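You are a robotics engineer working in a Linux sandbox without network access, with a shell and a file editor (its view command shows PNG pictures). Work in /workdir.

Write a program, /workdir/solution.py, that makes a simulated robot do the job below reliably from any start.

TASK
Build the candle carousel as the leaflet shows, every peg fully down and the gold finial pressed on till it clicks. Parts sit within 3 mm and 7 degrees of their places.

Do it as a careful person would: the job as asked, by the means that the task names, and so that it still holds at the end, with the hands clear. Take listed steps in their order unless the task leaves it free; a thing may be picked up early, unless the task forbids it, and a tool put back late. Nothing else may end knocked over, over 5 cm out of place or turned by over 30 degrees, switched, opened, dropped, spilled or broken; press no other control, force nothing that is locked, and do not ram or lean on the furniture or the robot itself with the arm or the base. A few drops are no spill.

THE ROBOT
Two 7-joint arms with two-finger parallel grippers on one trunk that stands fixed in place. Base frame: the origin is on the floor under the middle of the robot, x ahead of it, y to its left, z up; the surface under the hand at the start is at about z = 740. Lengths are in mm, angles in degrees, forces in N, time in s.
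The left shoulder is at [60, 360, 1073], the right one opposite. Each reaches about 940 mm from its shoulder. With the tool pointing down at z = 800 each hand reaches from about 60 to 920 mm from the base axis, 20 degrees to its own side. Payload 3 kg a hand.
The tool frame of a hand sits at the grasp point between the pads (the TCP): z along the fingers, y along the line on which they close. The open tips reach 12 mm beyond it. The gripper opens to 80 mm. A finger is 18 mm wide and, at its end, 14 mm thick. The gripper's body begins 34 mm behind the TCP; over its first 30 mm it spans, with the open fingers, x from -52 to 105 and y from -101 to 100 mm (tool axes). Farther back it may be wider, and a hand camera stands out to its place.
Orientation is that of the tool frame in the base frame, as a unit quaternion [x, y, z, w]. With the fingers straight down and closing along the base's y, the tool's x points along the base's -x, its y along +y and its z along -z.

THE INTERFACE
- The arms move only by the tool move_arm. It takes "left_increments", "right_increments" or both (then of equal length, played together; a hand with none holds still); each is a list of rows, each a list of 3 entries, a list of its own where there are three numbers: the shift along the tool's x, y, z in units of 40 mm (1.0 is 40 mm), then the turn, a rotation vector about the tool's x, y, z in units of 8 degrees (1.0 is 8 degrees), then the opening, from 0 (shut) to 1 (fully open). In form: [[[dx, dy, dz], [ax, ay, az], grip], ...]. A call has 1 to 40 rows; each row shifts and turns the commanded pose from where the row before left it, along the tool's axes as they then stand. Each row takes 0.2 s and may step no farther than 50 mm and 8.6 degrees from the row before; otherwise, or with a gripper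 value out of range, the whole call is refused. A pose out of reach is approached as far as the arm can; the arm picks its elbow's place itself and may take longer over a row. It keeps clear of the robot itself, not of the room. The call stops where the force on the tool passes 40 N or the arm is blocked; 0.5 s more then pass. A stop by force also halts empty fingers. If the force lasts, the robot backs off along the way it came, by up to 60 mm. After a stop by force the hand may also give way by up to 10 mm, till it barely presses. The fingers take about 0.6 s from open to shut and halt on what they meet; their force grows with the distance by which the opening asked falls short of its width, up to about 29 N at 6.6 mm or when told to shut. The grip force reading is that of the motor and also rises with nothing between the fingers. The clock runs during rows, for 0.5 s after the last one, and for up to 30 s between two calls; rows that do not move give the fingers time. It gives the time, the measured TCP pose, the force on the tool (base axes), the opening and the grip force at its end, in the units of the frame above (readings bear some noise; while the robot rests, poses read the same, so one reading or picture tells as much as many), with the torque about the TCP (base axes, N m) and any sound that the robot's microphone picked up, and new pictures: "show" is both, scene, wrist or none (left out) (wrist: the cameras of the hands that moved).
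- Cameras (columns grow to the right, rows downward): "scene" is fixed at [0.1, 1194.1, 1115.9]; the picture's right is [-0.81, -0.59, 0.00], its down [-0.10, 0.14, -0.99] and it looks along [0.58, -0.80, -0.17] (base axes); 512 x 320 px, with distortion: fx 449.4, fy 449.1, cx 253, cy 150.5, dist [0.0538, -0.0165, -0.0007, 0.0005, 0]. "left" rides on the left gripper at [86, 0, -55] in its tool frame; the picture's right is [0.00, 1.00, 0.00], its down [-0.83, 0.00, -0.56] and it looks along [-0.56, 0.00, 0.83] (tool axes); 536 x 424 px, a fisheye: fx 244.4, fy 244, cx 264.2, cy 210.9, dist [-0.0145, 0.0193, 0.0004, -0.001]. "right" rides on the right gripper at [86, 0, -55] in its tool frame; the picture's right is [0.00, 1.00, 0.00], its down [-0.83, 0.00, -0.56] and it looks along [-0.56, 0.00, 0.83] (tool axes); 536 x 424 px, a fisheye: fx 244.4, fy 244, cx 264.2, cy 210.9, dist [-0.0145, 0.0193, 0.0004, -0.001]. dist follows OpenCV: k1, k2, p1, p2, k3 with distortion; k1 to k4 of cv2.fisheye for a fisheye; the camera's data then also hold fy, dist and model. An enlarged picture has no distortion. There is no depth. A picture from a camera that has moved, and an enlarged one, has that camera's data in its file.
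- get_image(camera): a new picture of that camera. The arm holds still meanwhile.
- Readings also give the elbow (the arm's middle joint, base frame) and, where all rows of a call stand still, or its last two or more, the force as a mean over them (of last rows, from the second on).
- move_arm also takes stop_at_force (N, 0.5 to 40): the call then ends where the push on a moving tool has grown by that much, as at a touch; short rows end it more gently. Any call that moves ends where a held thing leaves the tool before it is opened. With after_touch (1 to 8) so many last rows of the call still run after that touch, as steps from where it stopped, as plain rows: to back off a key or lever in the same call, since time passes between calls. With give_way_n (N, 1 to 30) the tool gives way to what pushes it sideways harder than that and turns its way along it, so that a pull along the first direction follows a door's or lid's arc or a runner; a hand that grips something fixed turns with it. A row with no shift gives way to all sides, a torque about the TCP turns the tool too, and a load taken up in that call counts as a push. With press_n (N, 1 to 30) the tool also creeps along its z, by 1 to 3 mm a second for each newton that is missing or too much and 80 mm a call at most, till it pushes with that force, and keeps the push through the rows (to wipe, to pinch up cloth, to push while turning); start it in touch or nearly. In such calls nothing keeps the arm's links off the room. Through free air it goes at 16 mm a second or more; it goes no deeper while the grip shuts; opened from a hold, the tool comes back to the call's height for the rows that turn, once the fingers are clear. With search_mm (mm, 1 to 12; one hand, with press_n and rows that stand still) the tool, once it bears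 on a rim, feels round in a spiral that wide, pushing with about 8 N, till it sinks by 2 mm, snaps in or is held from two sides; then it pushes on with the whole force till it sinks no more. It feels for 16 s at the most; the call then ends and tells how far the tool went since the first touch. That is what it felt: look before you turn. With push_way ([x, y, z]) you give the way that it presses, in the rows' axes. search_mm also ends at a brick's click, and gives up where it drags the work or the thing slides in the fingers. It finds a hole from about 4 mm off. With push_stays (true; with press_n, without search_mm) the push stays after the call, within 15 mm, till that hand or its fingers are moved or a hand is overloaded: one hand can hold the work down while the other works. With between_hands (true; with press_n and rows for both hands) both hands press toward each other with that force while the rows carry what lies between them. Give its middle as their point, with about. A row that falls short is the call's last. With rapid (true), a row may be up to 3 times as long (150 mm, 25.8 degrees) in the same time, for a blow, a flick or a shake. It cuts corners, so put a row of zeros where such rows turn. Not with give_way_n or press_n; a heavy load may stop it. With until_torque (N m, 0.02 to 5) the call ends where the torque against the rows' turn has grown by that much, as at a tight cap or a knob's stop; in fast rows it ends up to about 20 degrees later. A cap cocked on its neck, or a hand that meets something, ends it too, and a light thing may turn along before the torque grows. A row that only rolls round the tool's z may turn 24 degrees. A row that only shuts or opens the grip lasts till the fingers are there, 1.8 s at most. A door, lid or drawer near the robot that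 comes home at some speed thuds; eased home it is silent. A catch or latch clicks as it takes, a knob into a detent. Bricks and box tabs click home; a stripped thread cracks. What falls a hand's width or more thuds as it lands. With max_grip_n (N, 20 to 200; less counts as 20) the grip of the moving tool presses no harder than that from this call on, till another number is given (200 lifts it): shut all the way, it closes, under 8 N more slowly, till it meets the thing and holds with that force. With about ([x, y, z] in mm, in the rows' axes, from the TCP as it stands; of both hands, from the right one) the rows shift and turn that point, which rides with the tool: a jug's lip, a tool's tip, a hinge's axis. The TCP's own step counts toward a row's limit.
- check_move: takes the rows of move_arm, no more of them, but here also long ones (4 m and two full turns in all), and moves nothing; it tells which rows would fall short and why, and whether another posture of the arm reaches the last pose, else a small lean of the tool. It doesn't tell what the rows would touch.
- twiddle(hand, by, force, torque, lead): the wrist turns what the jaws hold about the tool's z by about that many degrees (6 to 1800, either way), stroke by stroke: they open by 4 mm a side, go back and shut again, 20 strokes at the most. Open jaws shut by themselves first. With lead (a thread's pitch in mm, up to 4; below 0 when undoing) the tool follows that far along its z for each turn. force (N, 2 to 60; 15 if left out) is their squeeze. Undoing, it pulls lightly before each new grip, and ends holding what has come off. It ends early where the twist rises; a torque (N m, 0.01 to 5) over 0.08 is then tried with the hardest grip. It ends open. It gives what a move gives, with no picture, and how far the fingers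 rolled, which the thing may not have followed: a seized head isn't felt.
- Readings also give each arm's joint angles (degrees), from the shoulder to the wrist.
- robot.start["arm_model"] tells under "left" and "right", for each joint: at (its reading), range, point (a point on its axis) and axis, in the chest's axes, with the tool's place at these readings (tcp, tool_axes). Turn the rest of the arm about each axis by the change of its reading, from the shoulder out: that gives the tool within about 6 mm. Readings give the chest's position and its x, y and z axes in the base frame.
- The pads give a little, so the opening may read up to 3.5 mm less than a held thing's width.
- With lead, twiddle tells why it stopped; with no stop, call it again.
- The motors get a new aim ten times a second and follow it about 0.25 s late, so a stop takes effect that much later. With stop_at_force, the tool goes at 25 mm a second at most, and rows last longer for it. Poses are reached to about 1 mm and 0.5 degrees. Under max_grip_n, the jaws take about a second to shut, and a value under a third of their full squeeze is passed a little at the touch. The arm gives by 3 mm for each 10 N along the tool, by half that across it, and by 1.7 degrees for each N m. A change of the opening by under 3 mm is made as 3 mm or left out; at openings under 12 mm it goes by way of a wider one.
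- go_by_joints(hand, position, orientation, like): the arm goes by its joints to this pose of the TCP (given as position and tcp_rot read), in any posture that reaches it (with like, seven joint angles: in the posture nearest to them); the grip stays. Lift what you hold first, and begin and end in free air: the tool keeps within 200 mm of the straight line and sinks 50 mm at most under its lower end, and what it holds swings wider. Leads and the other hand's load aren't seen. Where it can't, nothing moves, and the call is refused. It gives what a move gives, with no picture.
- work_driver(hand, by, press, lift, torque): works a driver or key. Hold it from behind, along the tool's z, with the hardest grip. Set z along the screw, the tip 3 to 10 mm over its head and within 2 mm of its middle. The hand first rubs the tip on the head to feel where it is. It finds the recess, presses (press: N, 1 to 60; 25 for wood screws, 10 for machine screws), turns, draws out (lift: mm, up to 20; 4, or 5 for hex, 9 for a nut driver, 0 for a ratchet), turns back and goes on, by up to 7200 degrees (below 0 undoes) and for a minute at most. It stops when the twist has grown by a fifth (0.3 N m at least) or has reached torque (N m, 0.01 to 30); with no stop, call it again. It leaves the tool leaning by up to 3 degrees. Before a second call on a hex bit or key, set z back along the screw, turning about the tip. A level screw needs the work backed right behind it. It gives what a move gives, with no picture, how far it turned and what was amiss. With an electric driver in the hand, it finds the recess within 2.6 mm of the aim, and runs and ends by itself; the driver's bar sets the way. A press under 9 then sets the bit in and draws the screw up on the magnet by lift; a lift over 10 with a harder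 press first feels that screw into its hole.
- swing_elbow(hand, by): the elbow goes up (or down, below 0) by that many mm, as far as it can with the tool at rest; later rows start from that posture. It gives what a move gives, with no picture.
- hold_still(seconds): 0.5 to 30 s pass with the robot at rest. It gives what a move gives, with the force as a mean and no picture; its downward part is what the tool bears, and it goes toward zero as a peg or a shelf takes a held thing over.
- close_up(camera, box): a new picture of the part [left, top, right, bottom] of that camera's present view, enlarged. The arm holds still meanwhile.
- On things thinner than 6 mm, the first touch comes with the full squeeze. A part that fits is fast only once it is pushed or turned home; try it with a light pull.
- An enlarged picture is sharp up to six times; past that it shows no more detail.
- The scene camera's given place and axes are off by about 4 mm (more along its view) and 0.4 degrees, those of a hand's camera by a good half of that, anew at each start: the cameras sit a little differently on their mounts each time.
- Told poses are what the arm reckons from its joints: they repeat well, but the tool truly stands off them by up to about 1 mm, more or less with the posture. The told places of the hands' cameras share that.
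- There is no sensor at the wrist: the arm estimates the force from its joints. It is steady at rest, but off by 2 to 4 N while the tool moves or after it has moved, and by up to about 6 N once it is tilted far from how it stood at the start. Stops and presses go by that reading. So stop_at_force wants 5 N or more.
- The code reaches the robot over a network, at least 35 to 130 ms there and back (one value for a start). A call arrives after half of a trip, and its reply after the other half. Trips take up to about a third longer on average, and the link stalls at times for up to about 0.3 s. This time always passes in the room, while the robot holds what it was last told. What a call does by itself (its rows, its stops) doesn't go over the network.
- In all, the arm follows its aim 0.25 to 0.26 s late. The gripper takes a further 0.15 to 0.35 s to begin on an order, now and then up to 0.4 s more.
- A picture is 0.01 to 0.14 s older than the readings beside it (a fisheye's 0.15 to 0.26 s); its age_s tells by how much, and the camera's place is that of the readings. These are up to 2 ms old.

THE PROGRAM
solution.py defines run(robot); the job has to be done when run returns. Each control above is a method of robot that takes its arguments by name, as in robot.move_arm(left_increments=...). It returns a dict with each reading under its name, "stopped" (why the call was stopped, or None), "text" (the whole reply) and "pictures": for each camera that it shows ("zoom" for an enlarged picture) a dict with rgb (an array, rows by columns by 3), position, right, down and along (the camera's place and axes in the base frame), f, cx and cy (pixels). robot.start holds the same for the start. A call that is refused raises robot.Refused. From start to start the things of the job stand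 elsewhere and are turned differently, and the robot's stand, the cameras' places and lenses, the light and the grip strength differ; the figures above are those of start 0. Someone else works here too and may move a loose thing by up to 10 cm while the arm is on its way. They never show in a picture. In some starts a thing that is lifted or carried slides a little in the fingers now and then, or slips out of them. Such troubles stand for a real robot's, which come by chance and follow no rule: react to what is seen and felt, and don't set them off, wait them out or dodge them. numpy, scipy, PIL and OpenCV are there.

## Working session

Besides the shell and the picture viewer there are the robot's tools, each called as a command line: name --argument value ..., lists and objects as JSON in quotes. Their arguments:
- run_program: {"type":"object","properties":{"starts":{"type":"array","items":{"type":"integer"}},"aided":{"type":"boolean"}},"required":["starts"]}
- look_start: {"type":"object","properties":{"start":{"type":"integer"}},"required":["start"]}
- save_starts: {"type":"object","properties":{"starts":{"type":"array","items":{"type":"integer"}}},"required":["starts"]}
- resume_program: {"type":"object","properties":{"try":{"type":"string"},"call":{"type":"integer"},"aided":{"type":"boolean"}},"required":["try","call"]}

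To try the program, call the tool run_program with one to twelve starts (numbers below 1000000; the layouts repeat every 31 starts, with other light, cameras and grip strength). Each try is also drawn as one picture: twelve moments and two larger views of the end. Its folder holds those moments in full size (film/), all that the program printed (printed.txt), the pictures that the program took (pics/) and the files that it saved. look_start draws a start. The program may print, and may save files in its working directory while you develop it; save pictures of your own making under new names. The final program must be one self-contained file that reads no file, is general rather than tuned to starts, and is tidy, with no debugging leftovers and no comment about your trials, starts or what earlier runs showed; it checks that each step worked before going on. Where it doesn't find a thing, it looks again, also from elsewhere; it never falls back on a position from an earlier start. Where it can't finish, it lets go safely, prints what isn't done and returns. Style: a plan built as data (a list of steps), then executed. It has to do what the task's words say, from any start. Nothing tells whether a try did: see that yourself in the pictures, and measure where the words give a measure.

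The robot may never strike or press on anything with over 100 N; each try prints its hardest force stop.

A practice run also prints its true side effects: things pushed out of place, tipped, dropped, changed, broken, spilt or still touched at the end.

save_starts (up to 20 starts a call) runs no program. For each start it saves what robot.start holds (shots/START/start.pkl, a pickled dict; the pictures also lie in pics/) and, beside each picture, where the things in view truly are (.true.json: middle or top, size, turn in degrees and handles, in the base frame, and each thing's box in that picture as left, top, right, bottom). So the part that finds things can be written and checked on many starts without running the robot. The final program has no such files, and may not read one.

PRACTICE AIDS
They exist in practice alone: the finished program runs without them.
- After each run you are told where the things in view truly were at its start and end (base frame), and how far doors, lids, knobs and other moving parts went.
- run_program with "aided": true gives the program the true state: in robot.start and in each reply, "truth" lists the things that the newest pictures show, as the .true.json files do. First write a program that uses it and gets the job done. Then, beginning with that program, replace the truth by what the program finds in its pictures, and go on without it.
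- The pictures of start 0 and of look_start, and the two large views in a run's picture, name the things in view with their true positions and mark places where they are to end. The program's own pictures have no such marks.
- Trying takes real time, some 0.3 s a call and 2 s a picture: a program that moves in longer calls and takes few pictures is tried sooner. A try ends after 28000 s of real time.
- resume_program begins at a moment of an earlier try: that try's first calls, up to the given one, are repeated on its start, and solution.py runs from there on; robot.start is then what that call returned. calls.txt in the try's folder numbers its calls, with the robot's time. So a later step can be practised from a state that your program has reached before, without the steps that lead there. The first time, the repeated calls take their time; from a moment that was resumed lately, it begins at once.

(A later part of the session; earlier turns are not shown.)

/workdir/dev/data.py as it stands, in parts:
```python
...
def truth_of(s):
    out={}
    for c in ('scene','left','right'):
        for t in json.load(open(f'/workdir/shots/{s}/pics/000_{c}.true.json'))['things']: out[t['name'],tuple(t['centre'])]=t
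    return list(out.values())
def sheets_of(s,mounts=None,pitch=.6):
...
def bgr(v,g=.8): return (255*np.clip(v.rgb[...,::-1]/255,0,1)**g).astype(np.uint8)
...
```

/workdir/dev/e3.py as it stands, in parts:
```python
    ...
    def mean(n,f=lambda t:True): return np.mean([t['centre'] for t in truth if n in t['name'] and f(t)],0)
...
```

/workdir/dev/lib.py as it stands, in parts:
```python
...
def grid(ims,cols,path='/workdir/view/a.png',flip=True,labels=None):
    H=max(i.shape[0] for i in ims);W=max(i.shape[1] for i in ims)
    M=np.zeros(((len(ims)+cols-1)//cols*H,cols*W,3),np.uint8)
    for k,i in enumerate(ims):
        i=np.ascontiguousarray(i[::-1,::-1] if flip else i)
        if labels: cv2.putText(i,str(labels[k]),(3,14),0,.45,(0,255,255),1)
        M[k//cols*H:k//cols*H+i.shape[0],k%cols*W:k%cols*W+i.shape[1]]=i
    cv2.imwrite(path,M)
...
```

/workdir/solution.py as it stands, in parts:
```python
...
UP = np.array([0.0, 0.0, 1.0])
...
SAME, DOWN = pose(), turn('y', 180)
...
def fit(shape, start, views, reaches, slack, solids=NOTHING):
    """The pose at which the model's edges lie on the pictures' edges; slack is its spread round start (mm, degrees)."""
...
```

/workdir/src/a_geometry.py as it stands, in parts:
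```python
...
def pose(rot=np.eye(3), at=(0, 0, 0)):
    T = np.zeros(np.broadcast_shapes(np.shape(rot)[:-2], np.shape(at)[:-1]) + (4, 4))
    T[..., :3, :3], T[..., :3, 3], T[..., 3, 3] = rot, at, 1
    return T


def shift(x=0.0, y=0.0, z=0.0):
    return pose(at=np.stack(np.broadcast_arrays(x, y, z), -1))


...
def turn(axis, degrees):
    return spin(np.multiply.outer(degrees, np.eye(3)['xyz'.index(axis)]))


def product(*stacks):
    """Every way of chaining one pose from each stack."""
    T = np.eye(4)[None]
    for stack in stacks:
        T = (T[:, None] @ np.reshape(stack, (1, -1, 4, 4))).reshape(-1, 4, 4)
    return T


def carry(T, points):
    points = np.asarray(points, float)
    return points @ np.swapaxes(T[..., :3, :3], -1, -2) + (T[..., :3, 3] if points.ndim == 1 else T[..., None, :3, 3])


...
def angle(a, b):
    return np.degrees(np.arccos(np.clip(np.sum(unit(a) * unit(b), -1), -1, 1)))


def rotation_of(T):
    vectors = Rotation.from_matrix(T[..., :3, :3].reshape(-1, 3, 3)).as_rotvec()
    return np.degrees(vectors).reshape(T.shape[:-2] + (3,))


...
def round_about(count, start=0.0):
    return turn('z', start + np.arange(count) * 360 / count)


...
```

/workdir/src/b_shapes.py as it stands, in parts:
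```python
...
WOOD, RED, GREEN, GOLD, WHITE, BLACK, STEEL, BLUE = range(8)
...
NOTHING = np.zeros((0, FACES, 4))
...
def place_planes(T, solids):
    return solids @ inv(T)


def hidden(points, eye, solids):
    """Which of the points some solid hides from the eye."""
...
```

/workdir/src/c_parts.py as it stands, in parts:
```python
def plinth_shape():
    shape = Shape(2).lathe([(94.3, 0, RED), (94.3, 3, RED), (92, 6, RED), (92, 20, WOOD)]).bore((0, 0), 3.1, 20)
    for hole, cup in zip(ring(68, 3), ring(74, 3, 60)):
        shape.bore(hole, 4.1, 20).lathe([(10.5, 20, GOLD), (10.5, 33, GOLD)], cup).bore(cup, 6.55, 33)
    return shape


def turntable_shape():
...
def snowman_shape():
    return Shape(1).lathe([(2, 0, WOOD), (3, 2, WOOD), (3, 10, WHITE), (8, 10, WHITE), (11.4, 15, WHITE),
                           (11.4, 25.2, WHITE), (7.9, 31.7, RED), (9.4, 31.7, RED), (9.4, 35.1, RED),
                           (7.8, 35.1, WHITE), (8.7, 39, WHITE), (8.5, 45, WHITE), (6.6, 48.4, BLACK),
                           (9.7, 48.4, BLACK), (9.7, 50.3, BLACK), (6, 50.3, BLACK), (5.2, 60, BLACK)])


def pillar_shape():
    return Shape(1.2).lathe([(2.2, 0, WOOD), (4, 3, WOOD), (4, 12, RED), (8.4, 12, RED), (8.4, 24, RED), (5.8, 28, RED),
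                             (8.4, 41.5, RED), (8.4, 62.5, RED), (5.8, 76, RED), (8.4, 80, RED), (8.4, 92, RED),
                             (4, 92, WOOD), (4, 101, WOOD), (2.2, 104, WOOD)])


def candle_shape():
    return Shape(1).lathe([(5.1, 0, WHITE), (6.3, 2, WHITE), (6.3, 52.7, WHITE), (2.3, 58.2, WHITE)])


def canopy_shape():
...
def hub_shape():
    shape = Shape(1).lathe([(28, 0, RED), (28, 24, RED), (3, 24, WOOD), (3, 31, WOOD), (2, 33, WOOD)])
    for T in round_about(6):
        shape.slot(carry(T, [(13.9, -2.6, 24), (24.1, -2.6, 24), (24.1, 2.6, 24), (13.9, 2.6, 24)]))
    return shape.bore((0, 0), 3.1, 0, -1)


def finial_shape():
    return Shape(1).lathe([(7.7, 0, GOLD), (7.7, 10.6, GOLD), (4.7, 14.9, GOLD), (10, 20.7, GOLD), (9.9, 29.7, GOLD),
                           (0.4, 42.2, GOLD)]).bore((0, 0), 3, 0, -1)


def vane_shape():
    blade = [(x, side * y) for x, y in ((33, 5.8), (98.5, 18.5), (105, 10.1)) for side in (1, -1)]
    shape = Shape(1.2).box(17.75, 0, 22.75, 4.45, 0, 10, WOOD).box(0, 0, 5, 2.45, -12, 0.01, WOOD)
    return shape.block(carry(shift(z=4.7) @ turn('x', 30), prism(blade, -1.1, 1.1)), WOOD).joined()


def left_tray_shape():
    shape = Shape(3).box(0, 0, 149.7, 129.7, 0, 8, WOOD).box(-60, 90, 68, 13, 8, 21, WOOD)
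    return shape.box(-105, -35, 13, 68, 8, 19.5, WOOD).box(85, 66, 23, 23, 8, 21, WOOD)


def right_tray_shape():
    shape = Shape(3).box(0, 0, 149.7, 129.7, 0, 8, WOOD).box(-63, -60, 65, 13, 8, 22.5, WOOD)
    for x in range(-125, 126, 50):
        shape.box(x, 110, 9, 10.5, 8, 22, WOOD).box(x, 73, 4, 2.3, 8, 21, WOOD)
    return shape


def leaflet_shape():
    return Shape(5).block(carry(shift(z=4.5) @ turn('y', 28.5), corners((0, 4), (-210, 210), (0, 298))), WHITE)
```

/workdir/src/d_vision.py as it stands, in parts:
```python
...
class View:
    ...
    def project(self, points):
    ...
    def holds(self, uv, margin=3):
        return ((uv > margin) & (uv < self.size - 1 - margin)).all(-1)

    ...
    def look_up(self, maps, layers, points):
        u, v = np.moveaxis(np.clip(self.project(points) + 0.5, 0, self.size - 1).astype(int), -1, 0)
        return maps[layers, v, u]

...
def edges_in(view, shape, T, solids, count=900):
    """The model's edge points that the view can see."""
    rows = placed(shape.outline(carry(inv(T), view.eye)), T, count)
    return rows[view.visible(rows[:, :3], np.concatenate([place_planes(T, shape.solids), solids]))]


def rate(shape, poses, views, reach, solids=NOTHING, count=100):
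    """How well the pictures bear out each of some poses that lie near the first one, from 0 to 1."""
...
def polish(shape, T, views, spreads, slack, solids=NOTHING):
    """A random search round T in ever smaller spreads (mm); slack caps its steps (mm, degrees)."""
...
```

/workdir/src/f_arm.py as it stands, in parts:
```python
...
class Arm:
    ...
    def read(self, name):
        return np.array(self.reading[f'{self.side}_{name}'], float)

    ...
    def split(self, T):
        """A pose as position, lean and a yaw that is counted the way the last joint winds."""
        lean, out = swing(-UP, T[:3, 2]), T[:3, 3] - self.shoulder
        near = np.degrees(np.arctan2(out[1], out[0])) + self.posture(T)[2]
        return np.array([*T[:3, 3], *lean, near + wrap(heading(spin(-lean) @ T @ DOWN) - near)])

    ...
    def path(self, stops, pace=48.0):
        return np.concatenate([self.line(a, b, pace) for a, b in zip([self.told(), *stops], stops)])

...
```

```bash
cd /workdir
sed -i 's/Shape(3).box(0, 0, 149.7/Shape(2).box(0, 0, 149.7/; s/Shape(5).block(carry(shift(z=4.5)/Shape(2).block(carry(shift(z=4.5)/' src/c_parts.py
cat > src/g_kinds.py <<'E'


# ---------------------------------------------------------------- the kinds of things

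FREE, FLAT = (6, 6, 6, 20, 20, 20), (6, 6, 1, 0.2, 0.2, 10)


@dataclass(eq=False)
class Kind:
    """What all things of one sort share."""
    name: str
    shape: Shape
    count: int
    fold: int            # it looks the same after 1 / fold of a turn; 0 for a round thing
    key: tuple           # a point in it and that point's ink, to tell where to search
    rests: np.ndarray    # the ways it comes to rest
    pitch: float = 3.0   # the search's step
    slack: tuple = FREE
    yaws: float = 360    # the range of headings that is searched

    @cached_property
    def points(self):
        return np.vstack([self.shape.skin[:, :3], self.shape.edges[:, :3]])

    @cached_property
    def radius(self):
        return norm(self.points - self.shape.middle, axis=1).max()

    @cached_property
    def resting(self):
        """Its poses on a surface at height 0, with the key point over the origin."""
        poses = []
        for rest in self.rests:
            points, key = carry(rest, self.points), carry(rest, self.key[:3])
            span = self.yaws if abs(rest[2, 2]) < 0.999 or self.fold == 1 else 360 / self.fold if self.fold else 1
            step = np.degrees(1.7 * self.pitch / norm((points - key)[:, :2], axis=1).max())
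            yaws = turn('z', np.arange(-span / 2, span / 2, step))
            poses.append(yaws @ shift(-key[0], -key[1], -points[:, 2].min()) @ rest)
        return np.concatenate(poses)


def tipped(*degrees, axis='y'):
    return turn(axis, np.array(degrees, float))


LEAFLET = Kind('leaflet', leaflet_shape(), 1, 1, (30, 0, 55, WHITE), tipped(0), 12, FLAT, 50)
LEFT_TRAY = Kind('left tray', left_tray_shape(), 1, 1, (-30, 20, 8, WOOD), tipped(0), 12, FLAT)
RIGHT_TRAY = Kind('right tray', right_tray_shape(), 1, 1, (0, -20, 8, WOOD), tipped(0), 12, FLAT)
PLINTH = Kind('plinth', plinth_shape(), 1, 3, (0, 0, 20, WOOD), tipped(0), 6, FLAT)
TURNTABLE = Kind('turntable', turntable_shape(), 1, 3, (0, 0, 25, GREEN), tipped(0, 18, 110), 6)
SNOWMAN = Kind('snowman', snowman_shape(), 3, 0, (0, 0, 22, WHITE), tipped(0, 68, 94))
PILLAR = Kind('pillar', pillar_shape(), 3, 0, (0, 0, 52, RED), tipped(0, 90))
CANDLE = Kind('candle', candle_shape(), 3, 0, (0, 0, 35, WHITE), tipped(0, 90))
CANOPY = Kind('canopy', canopy_shape(), 1, 3, (0, 0, 8, WOOD), tipped(0), 5)
HUB = Kind('hub', hub_shape(), 1, 6, (0, 0, 12, RED), tipped(0, 14, 90, 162), 4)
FINIAL = Kind('finial', finial_shape(), 1, 0, (0, 0, 24, GOLD), tipped(0, 84))
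VANE = Kind('vane', vane_shape(), 6, 1, (50, 0, 5, WOOD), tipped(-31, -80, 80, -125, 125, 149, axis='x'), 4.5)
FITTINGS = LEAFLET, LEFT_TRAY, RIGHT_TRAY, PLINTH
PARTS = TURNTABLE, HUB, PILLAR, CANOPY, FINIAL, SNOWMAN, CANDLE, VANE

# Where the trays hold parts.
HOLDERS = {TURNTABLE: (LEFT_TRAY, product(shift(85, 66, 9), round_about(12)[:4])),
           PILLAR: (LEFT_TRAY, shift([-115, -60, -5], 90, 9)),
           CANOPY: (LEFT_TRAY, shift([5], -52, 16)),
           CANDLE: (RIGHT_TRAY, shift([-115, -60, -5], -60, 9)),
           VANE: (RIGHT_TRAY, shift(np.arange(-125, 126, 50), 110, 23.6) @ turn('z', -90) @ turn('y', 3))}
E
cat > src/h_scene.py <<'E'


# ---------------------------------------------------------------- what is where

TABLE = 740.0
CORNER, CELLS = np.array([250, -900]), np.array([1000, 1800])


@dataclass(eq=False)
class Thing:
    kind: Kind
    T: np.ndarray
    state: str = 'loose'    # or 'held' or 'built'

    @property
    def middle(self):
        return carry(self.T, self.kind.shape.middle)

    @property
    def points(self):
        return carry(self.T, self.kind.points)


def cells(points):
    """The points' places in a map of the table, one cell to the millimetre."""
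    return tuple(np.moveaxis(np.clip(points[..., :2] - CORNER, 0, CELLS - 1).astype(int), -1, 0))


def disc(radius):
    return cv2.getStructuringElement(cv2.MORPH_ELLIPSE, (2 * int(radius) + 1,) * 2)


def relief(things):
    """The map of the height of whatever is uppermost."""
    heights = np.full(CELLS, TABLE, np.float32)
    for thing in things:
        points = thing.points
        np.maximum.at(heights, cells(points), points[:, 2])
    return cv2.morphologyEx(heights, cv2.MORPH_CLOSE, np.ones((5, 5), np.uint8))


def solids_of(things, near, within=120):
    close = [t for t in things if norm((t.middle - near)[:2]) < t.kind.radius + within]
    return np.concatenate([NOTHING] + [place_planes(t.T, t.kind.shape.solids) for t in close])


class Scene:
    """The table and the things that have been found on it."""

    def __init__(self):
        self.things, self.table = [], np.ones(CELLS, np.uint8)

    def all(self, *kinds, state=None):
        return [t for t in self.things if t.kind in kinds and state in (None, t.state)]

    def but(self, *things):
        return [t for t in self.things if t not in things and t.state != 'held']

    def find_table(self, views):
        """Marks the table's top: the outline round its blue."""
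        points = np.dstack([*(np.indices(CELLS // 2) * 2 + CORNER[:, None, None] + 1), np.full(CELLS // 2, TABLE)])
        blue = sum(view.look_up(view.paint, BLUE, points) * view.holds(view.project(points)) for view in views)
        blue = cv2.morphologyEx(np.uint8(blue > 0.6), cv2.MORPH_OPEN, disc(5))
        _, labels, stats, _ = cv2.connectedComponentsWithStats(blue)
        large = np.uint8((stats[labels, 4] > 0.2 * stats[1:, 4].max()) & (labels > 0))
        self.table = cv2.fillConvexPoly(self.table * 0, 2 * cv2.convexHull(cv2.findNonZero(large)), 1)

    def guesses(self, kind, views, things):
        """The resting poses of a kind that the pictures bear out best."""
        spots = np.mgrid[0:CELLS[0]:kind.pitch, 0:CELLS[1]:kind.pitch].reshape(2, -1).T + CORNER
        spots = spots[cv2.dilate(self.table, disc(15))[cells(spots)] > 0]
        floor = relief([t for t in things if t.kind in (LEFT_TRAY, RIGHT_TRAY, PLINTH) and kind not in FITTINGS])
        spots = np.column_stack([spots, floor[cells(spots)]])
        likely = np.zeros(len(spots), bool)
        for height in np.unique(carry(kind.resting, kind.key[:3])[:, 2].round()):
            keys = spots + height * UP
            for view in views:
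                keep = view.holds(view.project(keys)) & (view.look_up(view.paint, kind.key[3], keys) > 0.5) & ~likely
                for thing in things:
                    keep[keep] = ~hidden(keys[keep] + 6 * UP, view.eye, place_planes(thing.T, thing.kind.shape.solids))
                likely |= keep
        spots, found = spots[likely], []
        block = np.unique(spots[:, :2] // (30 * kind.pitch), axis=0, return_inverse=True)[1]
        for i in np.unique(block):
            group = spots[block == i]
            group = group[np.argsort(norm(group - group.mean(0), axis=1))]
            for rest in kind.resting:
                poses = pose(at=group) @ rest
                score = rate(kind.shape, poses, views, 0.6 * kind.pitch, count=60)
                found.append((score.max(), poses[score.argmax()]))
        return [T for _, T in sorted(found, key=lambda pair: -pair[0])]

    def refine(self, kind, T, views, others, spread):
        """The best pose near T, and how well the pictures bear it out."""
        solids = solids_of(others, carry(T, kind.shape.middle))
        T = polish(kind.shape, T, views, spread * 0.7 ** np.arange(int(np.log(spread / 0.7) / np.log(1 / 0.7)) + 1),
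                   kind.slack, solids)
        T = fit(kind.shape, T, views, (1.0, 0.6), np.array(kind.slack) / 3, solids)
        return rate(kind.shape, T[None], views, 0.8, solids, 300)[0], T

    def is_taken(self, kind, T):
        """Whether the pose runs into something that has been found."""
        others = [t for t in self.but() if (t.kind in FITTINGS) == (kind in FITTINGS)]
        solids, points = solids_of(others, carry(T, kind.shape.middle), kind.radius), carry(T, kind.shape.skin[::7, :3])
        return ((solids[..., :3] @ points.T + solids[..., 3:]).max(1) < 2).any(0).mean() > 0.3

    def accept(self, kind, poses, views, spread, least):
        rated = [self.refine(kind, T, views, self.but(), spread) for T in poses]
        for score, T in sorted(rated, key=lambda pair: -pair[0]):
            print('   ', kind.name, round(score, 2), T[:3, 3].round(), rotation_of(T).round()) if VERBOSE else 0
            if score > least and len(self.all(kind)) < kind.count and not self.is_taken(kind, T):
                self.things.append(Thing(kind, T))
                self.things[-1].score = score

    def search(self, kind, views, least=0.3):
        """Adds the things of a kind that are still missing and that the pictures show; tells if all are known."""
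        tray, holders = HOLDERS.get(kind, (None, ()))
        self.accept(kind, [t.T @ holder for t in self.all(tray) for holder in holders], views, 1.5, 0.5)
        missing = kind.count - len(self.all(kind))
        if missing:
            chosen, marks = [], kind.points[::len(kind.points) // 8] * ((1, 1, 1) if kind.fold else (0, 0, 1))
            for T in self.guesses(kind, views, self.but())[:400]:
                apart = [norm(carry(T, marks) - carry(other, marks), axis=1).mean() for other in chosen]
                if len(chosen) < 6 + 6 * missing and min(apart, default=99) > 2 * kind.pitch and not self.is_taken(kind, T):
                    chosen.append(T)
            self.accept(kind, chosen, views, kind.pitch, least)
        return len(self.all(kind)) == kind.count
VERBOSE=0
E
cat > dev/t_find.py <<'E'
exec(open('dev/data.py').read())
M=pickle.load(open('dev/mounts.pkl','rb'))
ims=[]
for s in map(int,sys.argv[1:]):
    sh=sheets_of(s,M); over=[sh['over','left'],sh['over','right']]
    sc=Scene(); sc.find_table(over); line=f'{s}:'
    for k in FITTINGS:
        t=time.time(); sc.search(k,over,.1); line+=f' {k.name} {[round(float(x.score),2) for x in sc.all(k)]} {time.time()-t:.1f}s'
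    print(line)
    for v in over: ims.append(cv2.rotate(draw2(v,sc.things,.75),cv2.ROTATE_90_COUNTERCLOCKWISE))
grid(ims,4,flip=False)
E
cat >> dev/data.py <<'E'
def draw2(v,things,scale=1.):
    im=cv2.resize(bgr(v),None,fx=scale,fy=scale,interpolation=cv2.INTER_AREA if scale<1 else cv2.INTER_CUBIC)
    for t in things:
        rows=edges_in(v,t.kind.shape,t.T,solids_of([o for o in things if o is not t],t.middle))
        for q in ((v.project(rows[:,:3])+.5)*scale-.5).round().astype(int): im[q[1],q[0]]=(0,255,0) if t.kind is not TURNTABLE else (255,0,255)
    return im
E
time python3 dev/t_find.py 2 6 10 21 27 29
```

```text
2: leaflet [0.57] 1.1s left tray [0.35] 3.2s right tray [0.36] 3.3s plinth [0.52] 2.5s
6: leaflet [0.62] 1.3s left tray [0.4] 3.4s right tray [0.25] 3.1s plinth [0.59] 2.6s
10: leaflet [0.52] 1.3s left tray [0.38] 3.3s right tray [0.36] 3.2s plinth [0.55] 2.4s
21: leaflet [0.51] 1.3s left tray [0.46] 3.7s right tray [0.36] 3.3s plinth [0.5] 2.6s
27: leaflet [0.68] 1.3s left tray [0.42] 3.6s right tray [0.4] 3.5s plinth [0.57] 2.5s
29: leaflet [0.55] 1.2s left tray [0.3] 3.4s right tray [0.21] 3.1s plinth [0.58] 2.4s
real	1m9.800s
user	1m9.709s
sys	0m0.471s
```

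View /workdir/view/a.png

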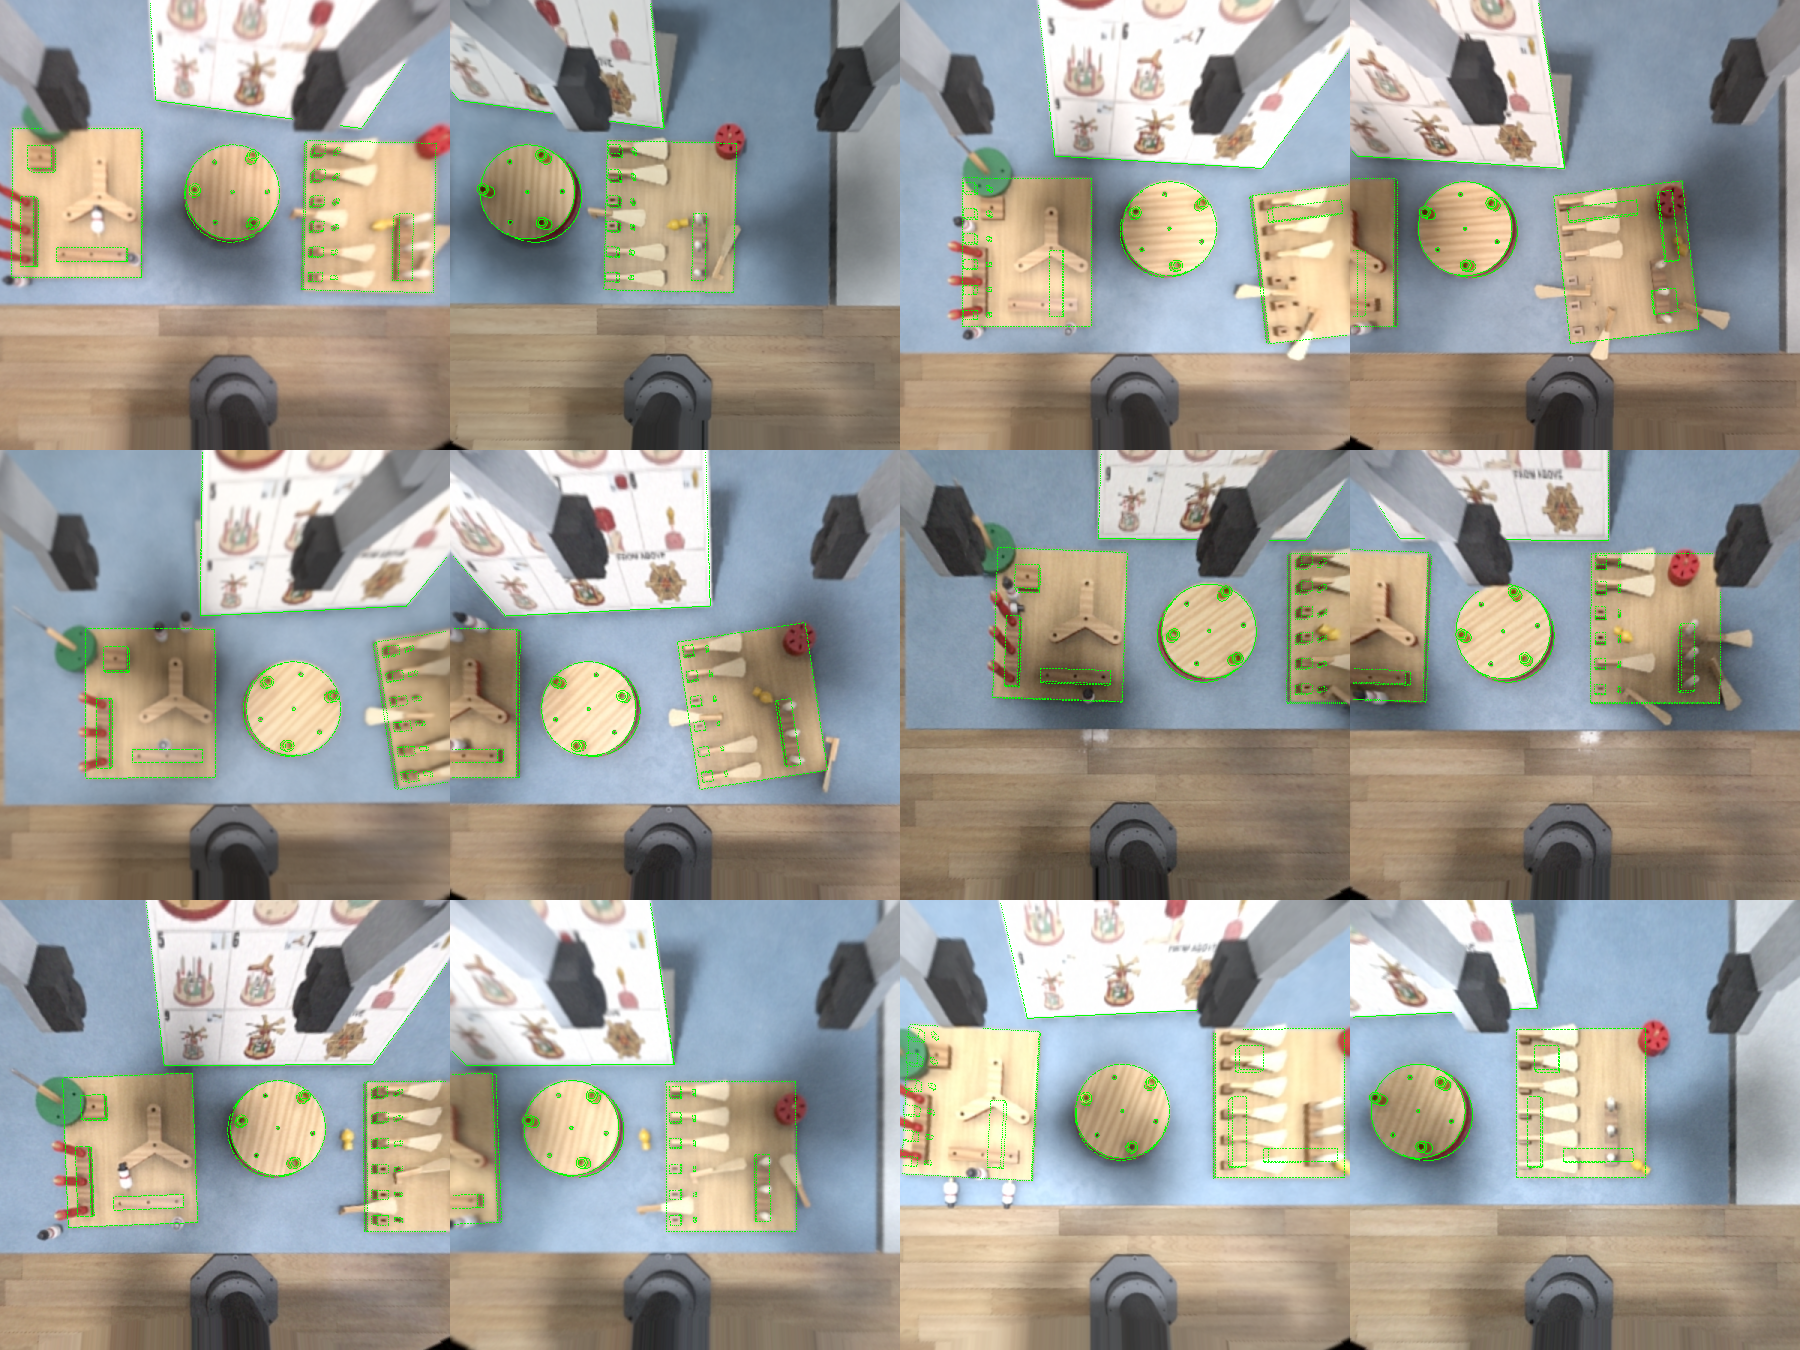

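```bash
cd /workdir; cat > dev/t_find.py <<'E'
exec(open('dev/data.py').read())
import os
M=pickle.load(open('dev/mounts.pkl','rb'))
KN={k.name:k for k in FITTINGS+PARTS}
def load_scene(path):
    sc=Scene(); sc.table,l=pickle.load(open(path,'rb')); sc.things=[Thing(KN[n],T) for n,T in l]; return sc
def save_scene(sc,path): pickle.dump((sc.table,[(t.kind.name,t.T) for t in sc.things]),open(path,'wb'))
def errors(s,sc):
    out=''
    for t in truth_of(s):
        n=t['name'].split()[-1]
        if n not in KN: continue
        c={'vane':(50,0,2),'snowman':(0,0,30),'turntable':(0,0,70),'hub':(0,0,16.5),'pillar':(0,0,52),'plinth':(0,0,16.5),'canopy':(17,0,4)}[n]
        e=[(norm(carry(x.T@S,c)-t['centre']),abs(angle(x.T[:3,2],UP)-t['tilt'])) for x in sc.all(KN[n]) for S in (round_about(3) if n=='canopy' else [SAME])]
        e=min(e,default=(99,99))
        if e[0]>3.5 or e[1]>7: out+=f' !{n}{t["centre"]} t{t["tilt"]} e={e[0]:.0f},{e[1]:.0f}'
    return out
if __name__=='__main__':
  ims=[]
  for s in map(int,sys.argv[2:]):
    sh=sheets_of(s,M); over=[sh['over','left'],sh['over','right']]; views=[sh['left'],sh['right'],sh['plinth']]
    f=f'/tmp/fit{s}.pkl'
    if not os.path.exists(f):
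        sc=Scene(); sc.find_table(over)
        for k in FITTINGS: sc.search(k,over,.1)
        boards=sc.all(LEFT_TRAY,RIGHT_TRAY); sc.things=sc.but(*boards)
        for k in (LEFT_TRAY,RIGHT_TRAY): sc.accept(k,product([b.T for b in boards],round_about(2)),views,3,.2)
        print([round(float(x.score),2) for x in sc.things]); save_scene(sc,f)
    sc=load_scene(f); line=f'{s}:'
    for k in PARTS:
        t=time.time(); sc.search(k,views,.1); line+=f' {k.name[:4]} {" ".join("%.2f"%x.score for x in sc.all(k))} ({time.time()-t:.0f}s)'
    print(line,errors(s,sc)); print('    rolls',[(round(np.degrees(np.arctan2(x.T[2,1],x.T[2,2]))),round(np.degrees(np.arcsin(x.T[2,0])))) for x in sc.all(VANE) if x.T[2,2]<.99]); save_scene(sc,f'/tmp/scene{s}.pkl')
    for v in views[:2]: ims.append(cv2.rotate(draw2(v,sc.things,.72),cv2.ROTATE_90_COUNTERCLOCKWISE)[50:550,50:550])
  grid(ims,4,sys.argv[1],flip=False)
E
export OMP_NUM_THREADS=1 OPENBLAS_NUM_THREADS=1; (python3 dev/t_find.py view/a.png 2 6 10 11 13 18 > /tmp/a.txt 2>&1 &  python3 dev/t_find.py view/b.png 19 21 23 27 28 29 > /tmp/b.txt 2>&1; wait); cat /tmp/a.txt /tmp/b.txt
```

```text
[0.57, 0.52, 0.52, 0.52]
2: turn 0.68 (1s) hub 0.83 (3s) pill 0.47 0.40 0.30 (3s) cano 0.69 (0s) fini 0.64 (1s) snow 0.45 0.40 0.38 (7s) cand 0.68 0.67 0.71 (3s) vane 0.69 0.68 0.64 0.61 0.63 0.63 (24s)  !snowman[704.0, 402.0, 762.0] t76 e=4,3 !snowman[628.0, 327.0, 778.0] t0 e=4,0 !pillar[630.0, 540.0, 801.0] t0 e=10,1 !pillar[685.0, 540.0, 801.0] t0 e=9,2 !pillar[740.0, 540.0, 801.0] t0 e=7,1 !vane[717.0, -33.0, 750.0] t25 e=5,0 !vane[844.0, -78.0, 763.0] t3 e=5,5
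    rolls [(-83, 4), (-25, -1)]
[0.62, 0.59, 0.56, 0.56]
6: turn 0.67 (1s) hub 0.72 (3s) pill 0.43 0.41 0.33 (4s) cano 0.83 (0s) fini 0.58 (1s) snow 0.54 0.54 0.49 (10s) cand 0.68 0.57 0.69 (4s) vane 0.69 0.63 0.56 0.59 0.58 0.54 (22s)  !plinth[690.0, 68.0, 756.0] t0 e=4,0 !snowman[496.0, 261.0, 778.0] t0 e=8,1 !pillar[530.0, 440.0, 801.0] t0 e=14,1 !pillar[585.0, 440.0, 801.0] t0 e=12,0 !pillar[640.0, 440.0, 801.0] t0 e=11,0 !vane[521.0, -402.0, 750.0] t31 e=12,117 !vane[482.0, -205.0, 749.0] t36 e=6,4
    rolls [(-9, -3), (-74, -2), (150, -12), (-37, -16)]
[0.52, 0.55, 0.51, 0.52]
10: turn 0.79 (1s) hub 0.78 (2s) pill 0.43 0.22 0.21 (3s) cano 0.82 (0s) fini 0.64 (1s) snow 0.52 0.46 0.39 (10s) cand 0.68 0.57 0.69 (4s) vane 0.67 0.65 0.63 0.61 0.59 0.53 (23s)  !pillar[530.0, 390.0, 801.0] t0 e=11,1 !pillar[585.0, 390.0, 801.0] t0 e=14,1 !pillar[640.0, 390.0, 801.0] t0 e=56,1 !vane[522.0, -453.0, 750.0] t80 e=192,78 !vane[618.0, -190.0, 750.0] t31 e=14,6 !vane[705.0, -232.0, 763.0] t3 e=6,2 !vane[754.0, -224.0, 763.0] t3 e=5,4
    rolls [(-33, -17), (156, -5)]
[0.53, 0.45, 0.61, 0.49]
11: turn 0.67 (1s) hub 0.82 (3s) pill 0.46 0.44 0.23 (4s) cano 0.77 (0s) fini 0.68 (1s) snow 0.47 0.46 0.41 (9s) cand 0.64 0.58 0.54 (3s) vane 0.70 0.70 0.68 0.62 0.68 0.67 (27s)  !plinth[778.0, -1.0, 756.0] t0 e=6,1 !pillar[597.0, 365.0, 801.0] t0 e=10,0 !pillar[652.0, 365.0, 801.0] t0 e=54,0 !pillar[707.0, 364.0, 801.0] t0 e=7,0 !hub[837.0, -417.0, 764.0] t0 e=11,180 !vane[582.0, -277.0, 754.0] t80 e=75,78 !vane[706.0, -258.0, 763.0] t3 e=4,1 !vane[805.0, -266.0, 763.0] t3 e=4,7 !vane[855.0, -270.0, 763.0] t3 e=5,6
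    rolls [(-5, -9), (0, -9), (-9, -5), (170, -5)]
[0.44, 0.46, 0.51, 0.5]
13: turn 0.71 (2s) hub 0.81 (3s) pill 0.54 0.51 0.44 (3s) cano 0.74 (0s) fini 0.64 (1s) snow 0.59 0.56 0.44 (8s) cand 0.69 0.50 0.62 (3s) vane 0.68 0.67 0.67 0.64 0.70 0.61 (26s)  !plinth[730.0, -70.0, 756.0] t0 e=5,0 !pillar[638.0, 335.0, 801.0] t0 e=11,1 !vane[679.0, -504.0, 750.0] t31 e=4,1 !vane[713.0, -303.0, 763.0] t3 e=4,1
    rolls [(-9, -3), (-27, -13), (-31, -8)]
[0.65, 0.56, 0.52, 0.54]
18: turn 0.69 (1s) hub 0.79 (3s) pill 0.44 0.42 0.24 (4s) cano 0.73 (0s) fini 0.56 (1s) snow 0.54 0.51 0.42 (8s) cand 0.68 0.67 0.63 (4s) vane 0.72 0.68 0.66 0.65 0.57 0.56 (25s)  !snowman[559.0, 302.0, 751.0] t94 e=4,1 !snowman[668.0, 237.0, 778.0] t0 e=4,1 !pillar[626.0, 370.0, 801.0] t0 e=15,1 !pillar[681.0, 372.0, 801.0] t0 e=11,0 !pillar[736.0, 373.0, 801.0] t0 e=10,1 !vane[588.0, -228.0, 750.0] t31 e=4,0 !vane[816.0, -227.0, 763.0] t3 e=5,6 !vane[861.0, -442.0, 750.0] t80 e=4,1
    rolls [(-1, -9), (-8, -3), (-81, 8), (-29, -13)]
[0.6, 0.59, 0.53, 0.52]
19: turn 0.66 (1s) hub 0.79 (3s) pill 0.53 0.52 0.39 (3s) cano 0.75 (0s) fini 0.50 (1s) snow 0.56 0.48 0.46 (7s) cand 0.66 0.51 0.63 (4s) vane 0.69 0.69 0.69 0.65 0.63 0.61 (0s)  !pillar[630.0, 440.0, 801.0] t0 e=11,0 !vane[852.0, -163.0, 763.0] t3 e=4,5
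    rolls [(1, -8)]
[0.51, 0.5, 0.47, 0.51]
21: turn 0.77 (1s) hub 0.78 (3s) pill 0.56 0.52 0.40 (4s) cano 0.71 (0s) fini 0.67 (1s) snow 0.52 0.52 0.24 (8s) cand 0.68 0.66 0.65 (0s) vane 0.72 0.64 0.61 0.67 0.53 0.52 (25s)  !snowman[826.0, 381.0, 759.0] t94 e=33,93 !pillar[796.0, 372.0, 801.0] t0 e=12,5 !vane[681.0, -441.0, 750.0] t31 e=155,47 !vane[771.0, -452.0, 750.0] t31 e=209,47 !vane[870.0, -249.0, 763.0] t4 e=4,6
    rolls [(-4, -10), (-5, -8), (-78, 0), (-105, 3), (173, 2)]
[0.25, 0.54, 0.45, 0.48]
23: turn 0.67 (1s) hub 0.71 (3s) pill 0.55 0.52 0.40 (3s) cano 0.75 (0s) fini 0.57 (1s) snow 0.59 0.46 0.40 (8s) cand 0.57 0.55 0.36 (4s) vane 0.72 0.70 0.68 0.55 0.58 0.46 (23s)  !snowman[680.0, 407.0, 778.0] t0 e=10,0 !pillar[619.0, 371.0, 801.0] t0 e=14,1 !hub[884.0, -393.0, 763.0] t15 e=9,150 !vane[555.0, -255.0, 751.0] t125 e=102,122 !vane[683.0, -445.0, 750.0] t31 e=199,28 !vane[756.0, -250.0, 763.0] t3 e=6,1 !vane[806.0, -251.0, 763.0] t3 e=4,3
    rolls [(4, -8), (78, -3), (153, 2)]
[0.68, 0.57, 0.57, 0.51]
27: turn 0.77 (1s) hub 0.71 (3s) pill 0.53 0.51 0.40 (3s) cano 0.77 (0s) fini 0.48 (1s) snow 0.59 0.56 0.47 (9s) cand 0.66 0.65 0.73 (4s) vane 0.67 0.63 0.59 0.61 0.57 0.56 (24s)  !pillar[641.0, 432.0, 801.0] t0 e=14,0 !hub[726.0, -375.0, 764.0] t0 e=10,179 !vane[532.0, -132.0, 750.0] t31 e=128,60 !vane[588.0, -393.0, 750.0] t28 e=4,125 !vane[606.0, -235.0, 758.0] t80 e=3,11 !vane[711.0, -200.0, 763.0] t3 e=4,1 !vane[761.0, -200.0, 763.0] t3 e=6,2
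    rolls [(-26, -4), (153, -5), (-91, 5)]
[0.61, 0.59, 0.46, 0.45]
28: turn 0.80 (1s) hub 0.80 (3s) pill 0.56 0.52 0.45 (3s) cano 0.71 (0s) fini 0.56 (1s) snow 0.57 0.54 0.50 (9s) cand 0.66 0.66 0.58 (0s) vane 0.60 0.59 0.59 0.58 0.58 0.50 (0s)  !pillar[796.0, 433.0, 801.0] t0 e=6,1 !vane[770.0, -199.0, 763.0] t3 e=2,7 !vane[820.0, -199.0, 763.0] t3 e=4,3 !vane[870.0, -199.0, 763.0] t3 e=5,6 !vane[920.0, -199.0, 763.0] t3 e=3,7
    rolls [(-9, -3), (0, -9), (2, -10)]
[0.55, 0.58, 0.45, 0.5]
29: turn  (1s) hub 0.77 (2s) pill 0.59 0.53 0.12 (3s) cano 0.73 (0s) fini 0.65 (1s) snow 0.55 0.29 0.19 (7s) cand 0.69 0.68 0.59 (0s) vane 0.75 0.73 0.69 0.68 0.67 0.64 (0s)  !turntable[832.0, 577.0, 818.0] t0 e=99,99 !snowman[566.0, 496.0, 751.0] t94 e=111,2 !snowman[602.0, 430.0, 778.0] t0 e=65,92 !pillar[637.0, 555.0, 801.0] t0 e=53,0 !pillar[692.0, 552.0, 801.0] t0 e=4,0 !vane[720.0, -99.0, 763.0] t3 e=5,2 !vane[770.0, -99.0, 763.0] t3 e=6,3 !vane[820.0, -99.0, 763.0] t3 e=5,4
    rolls []
```

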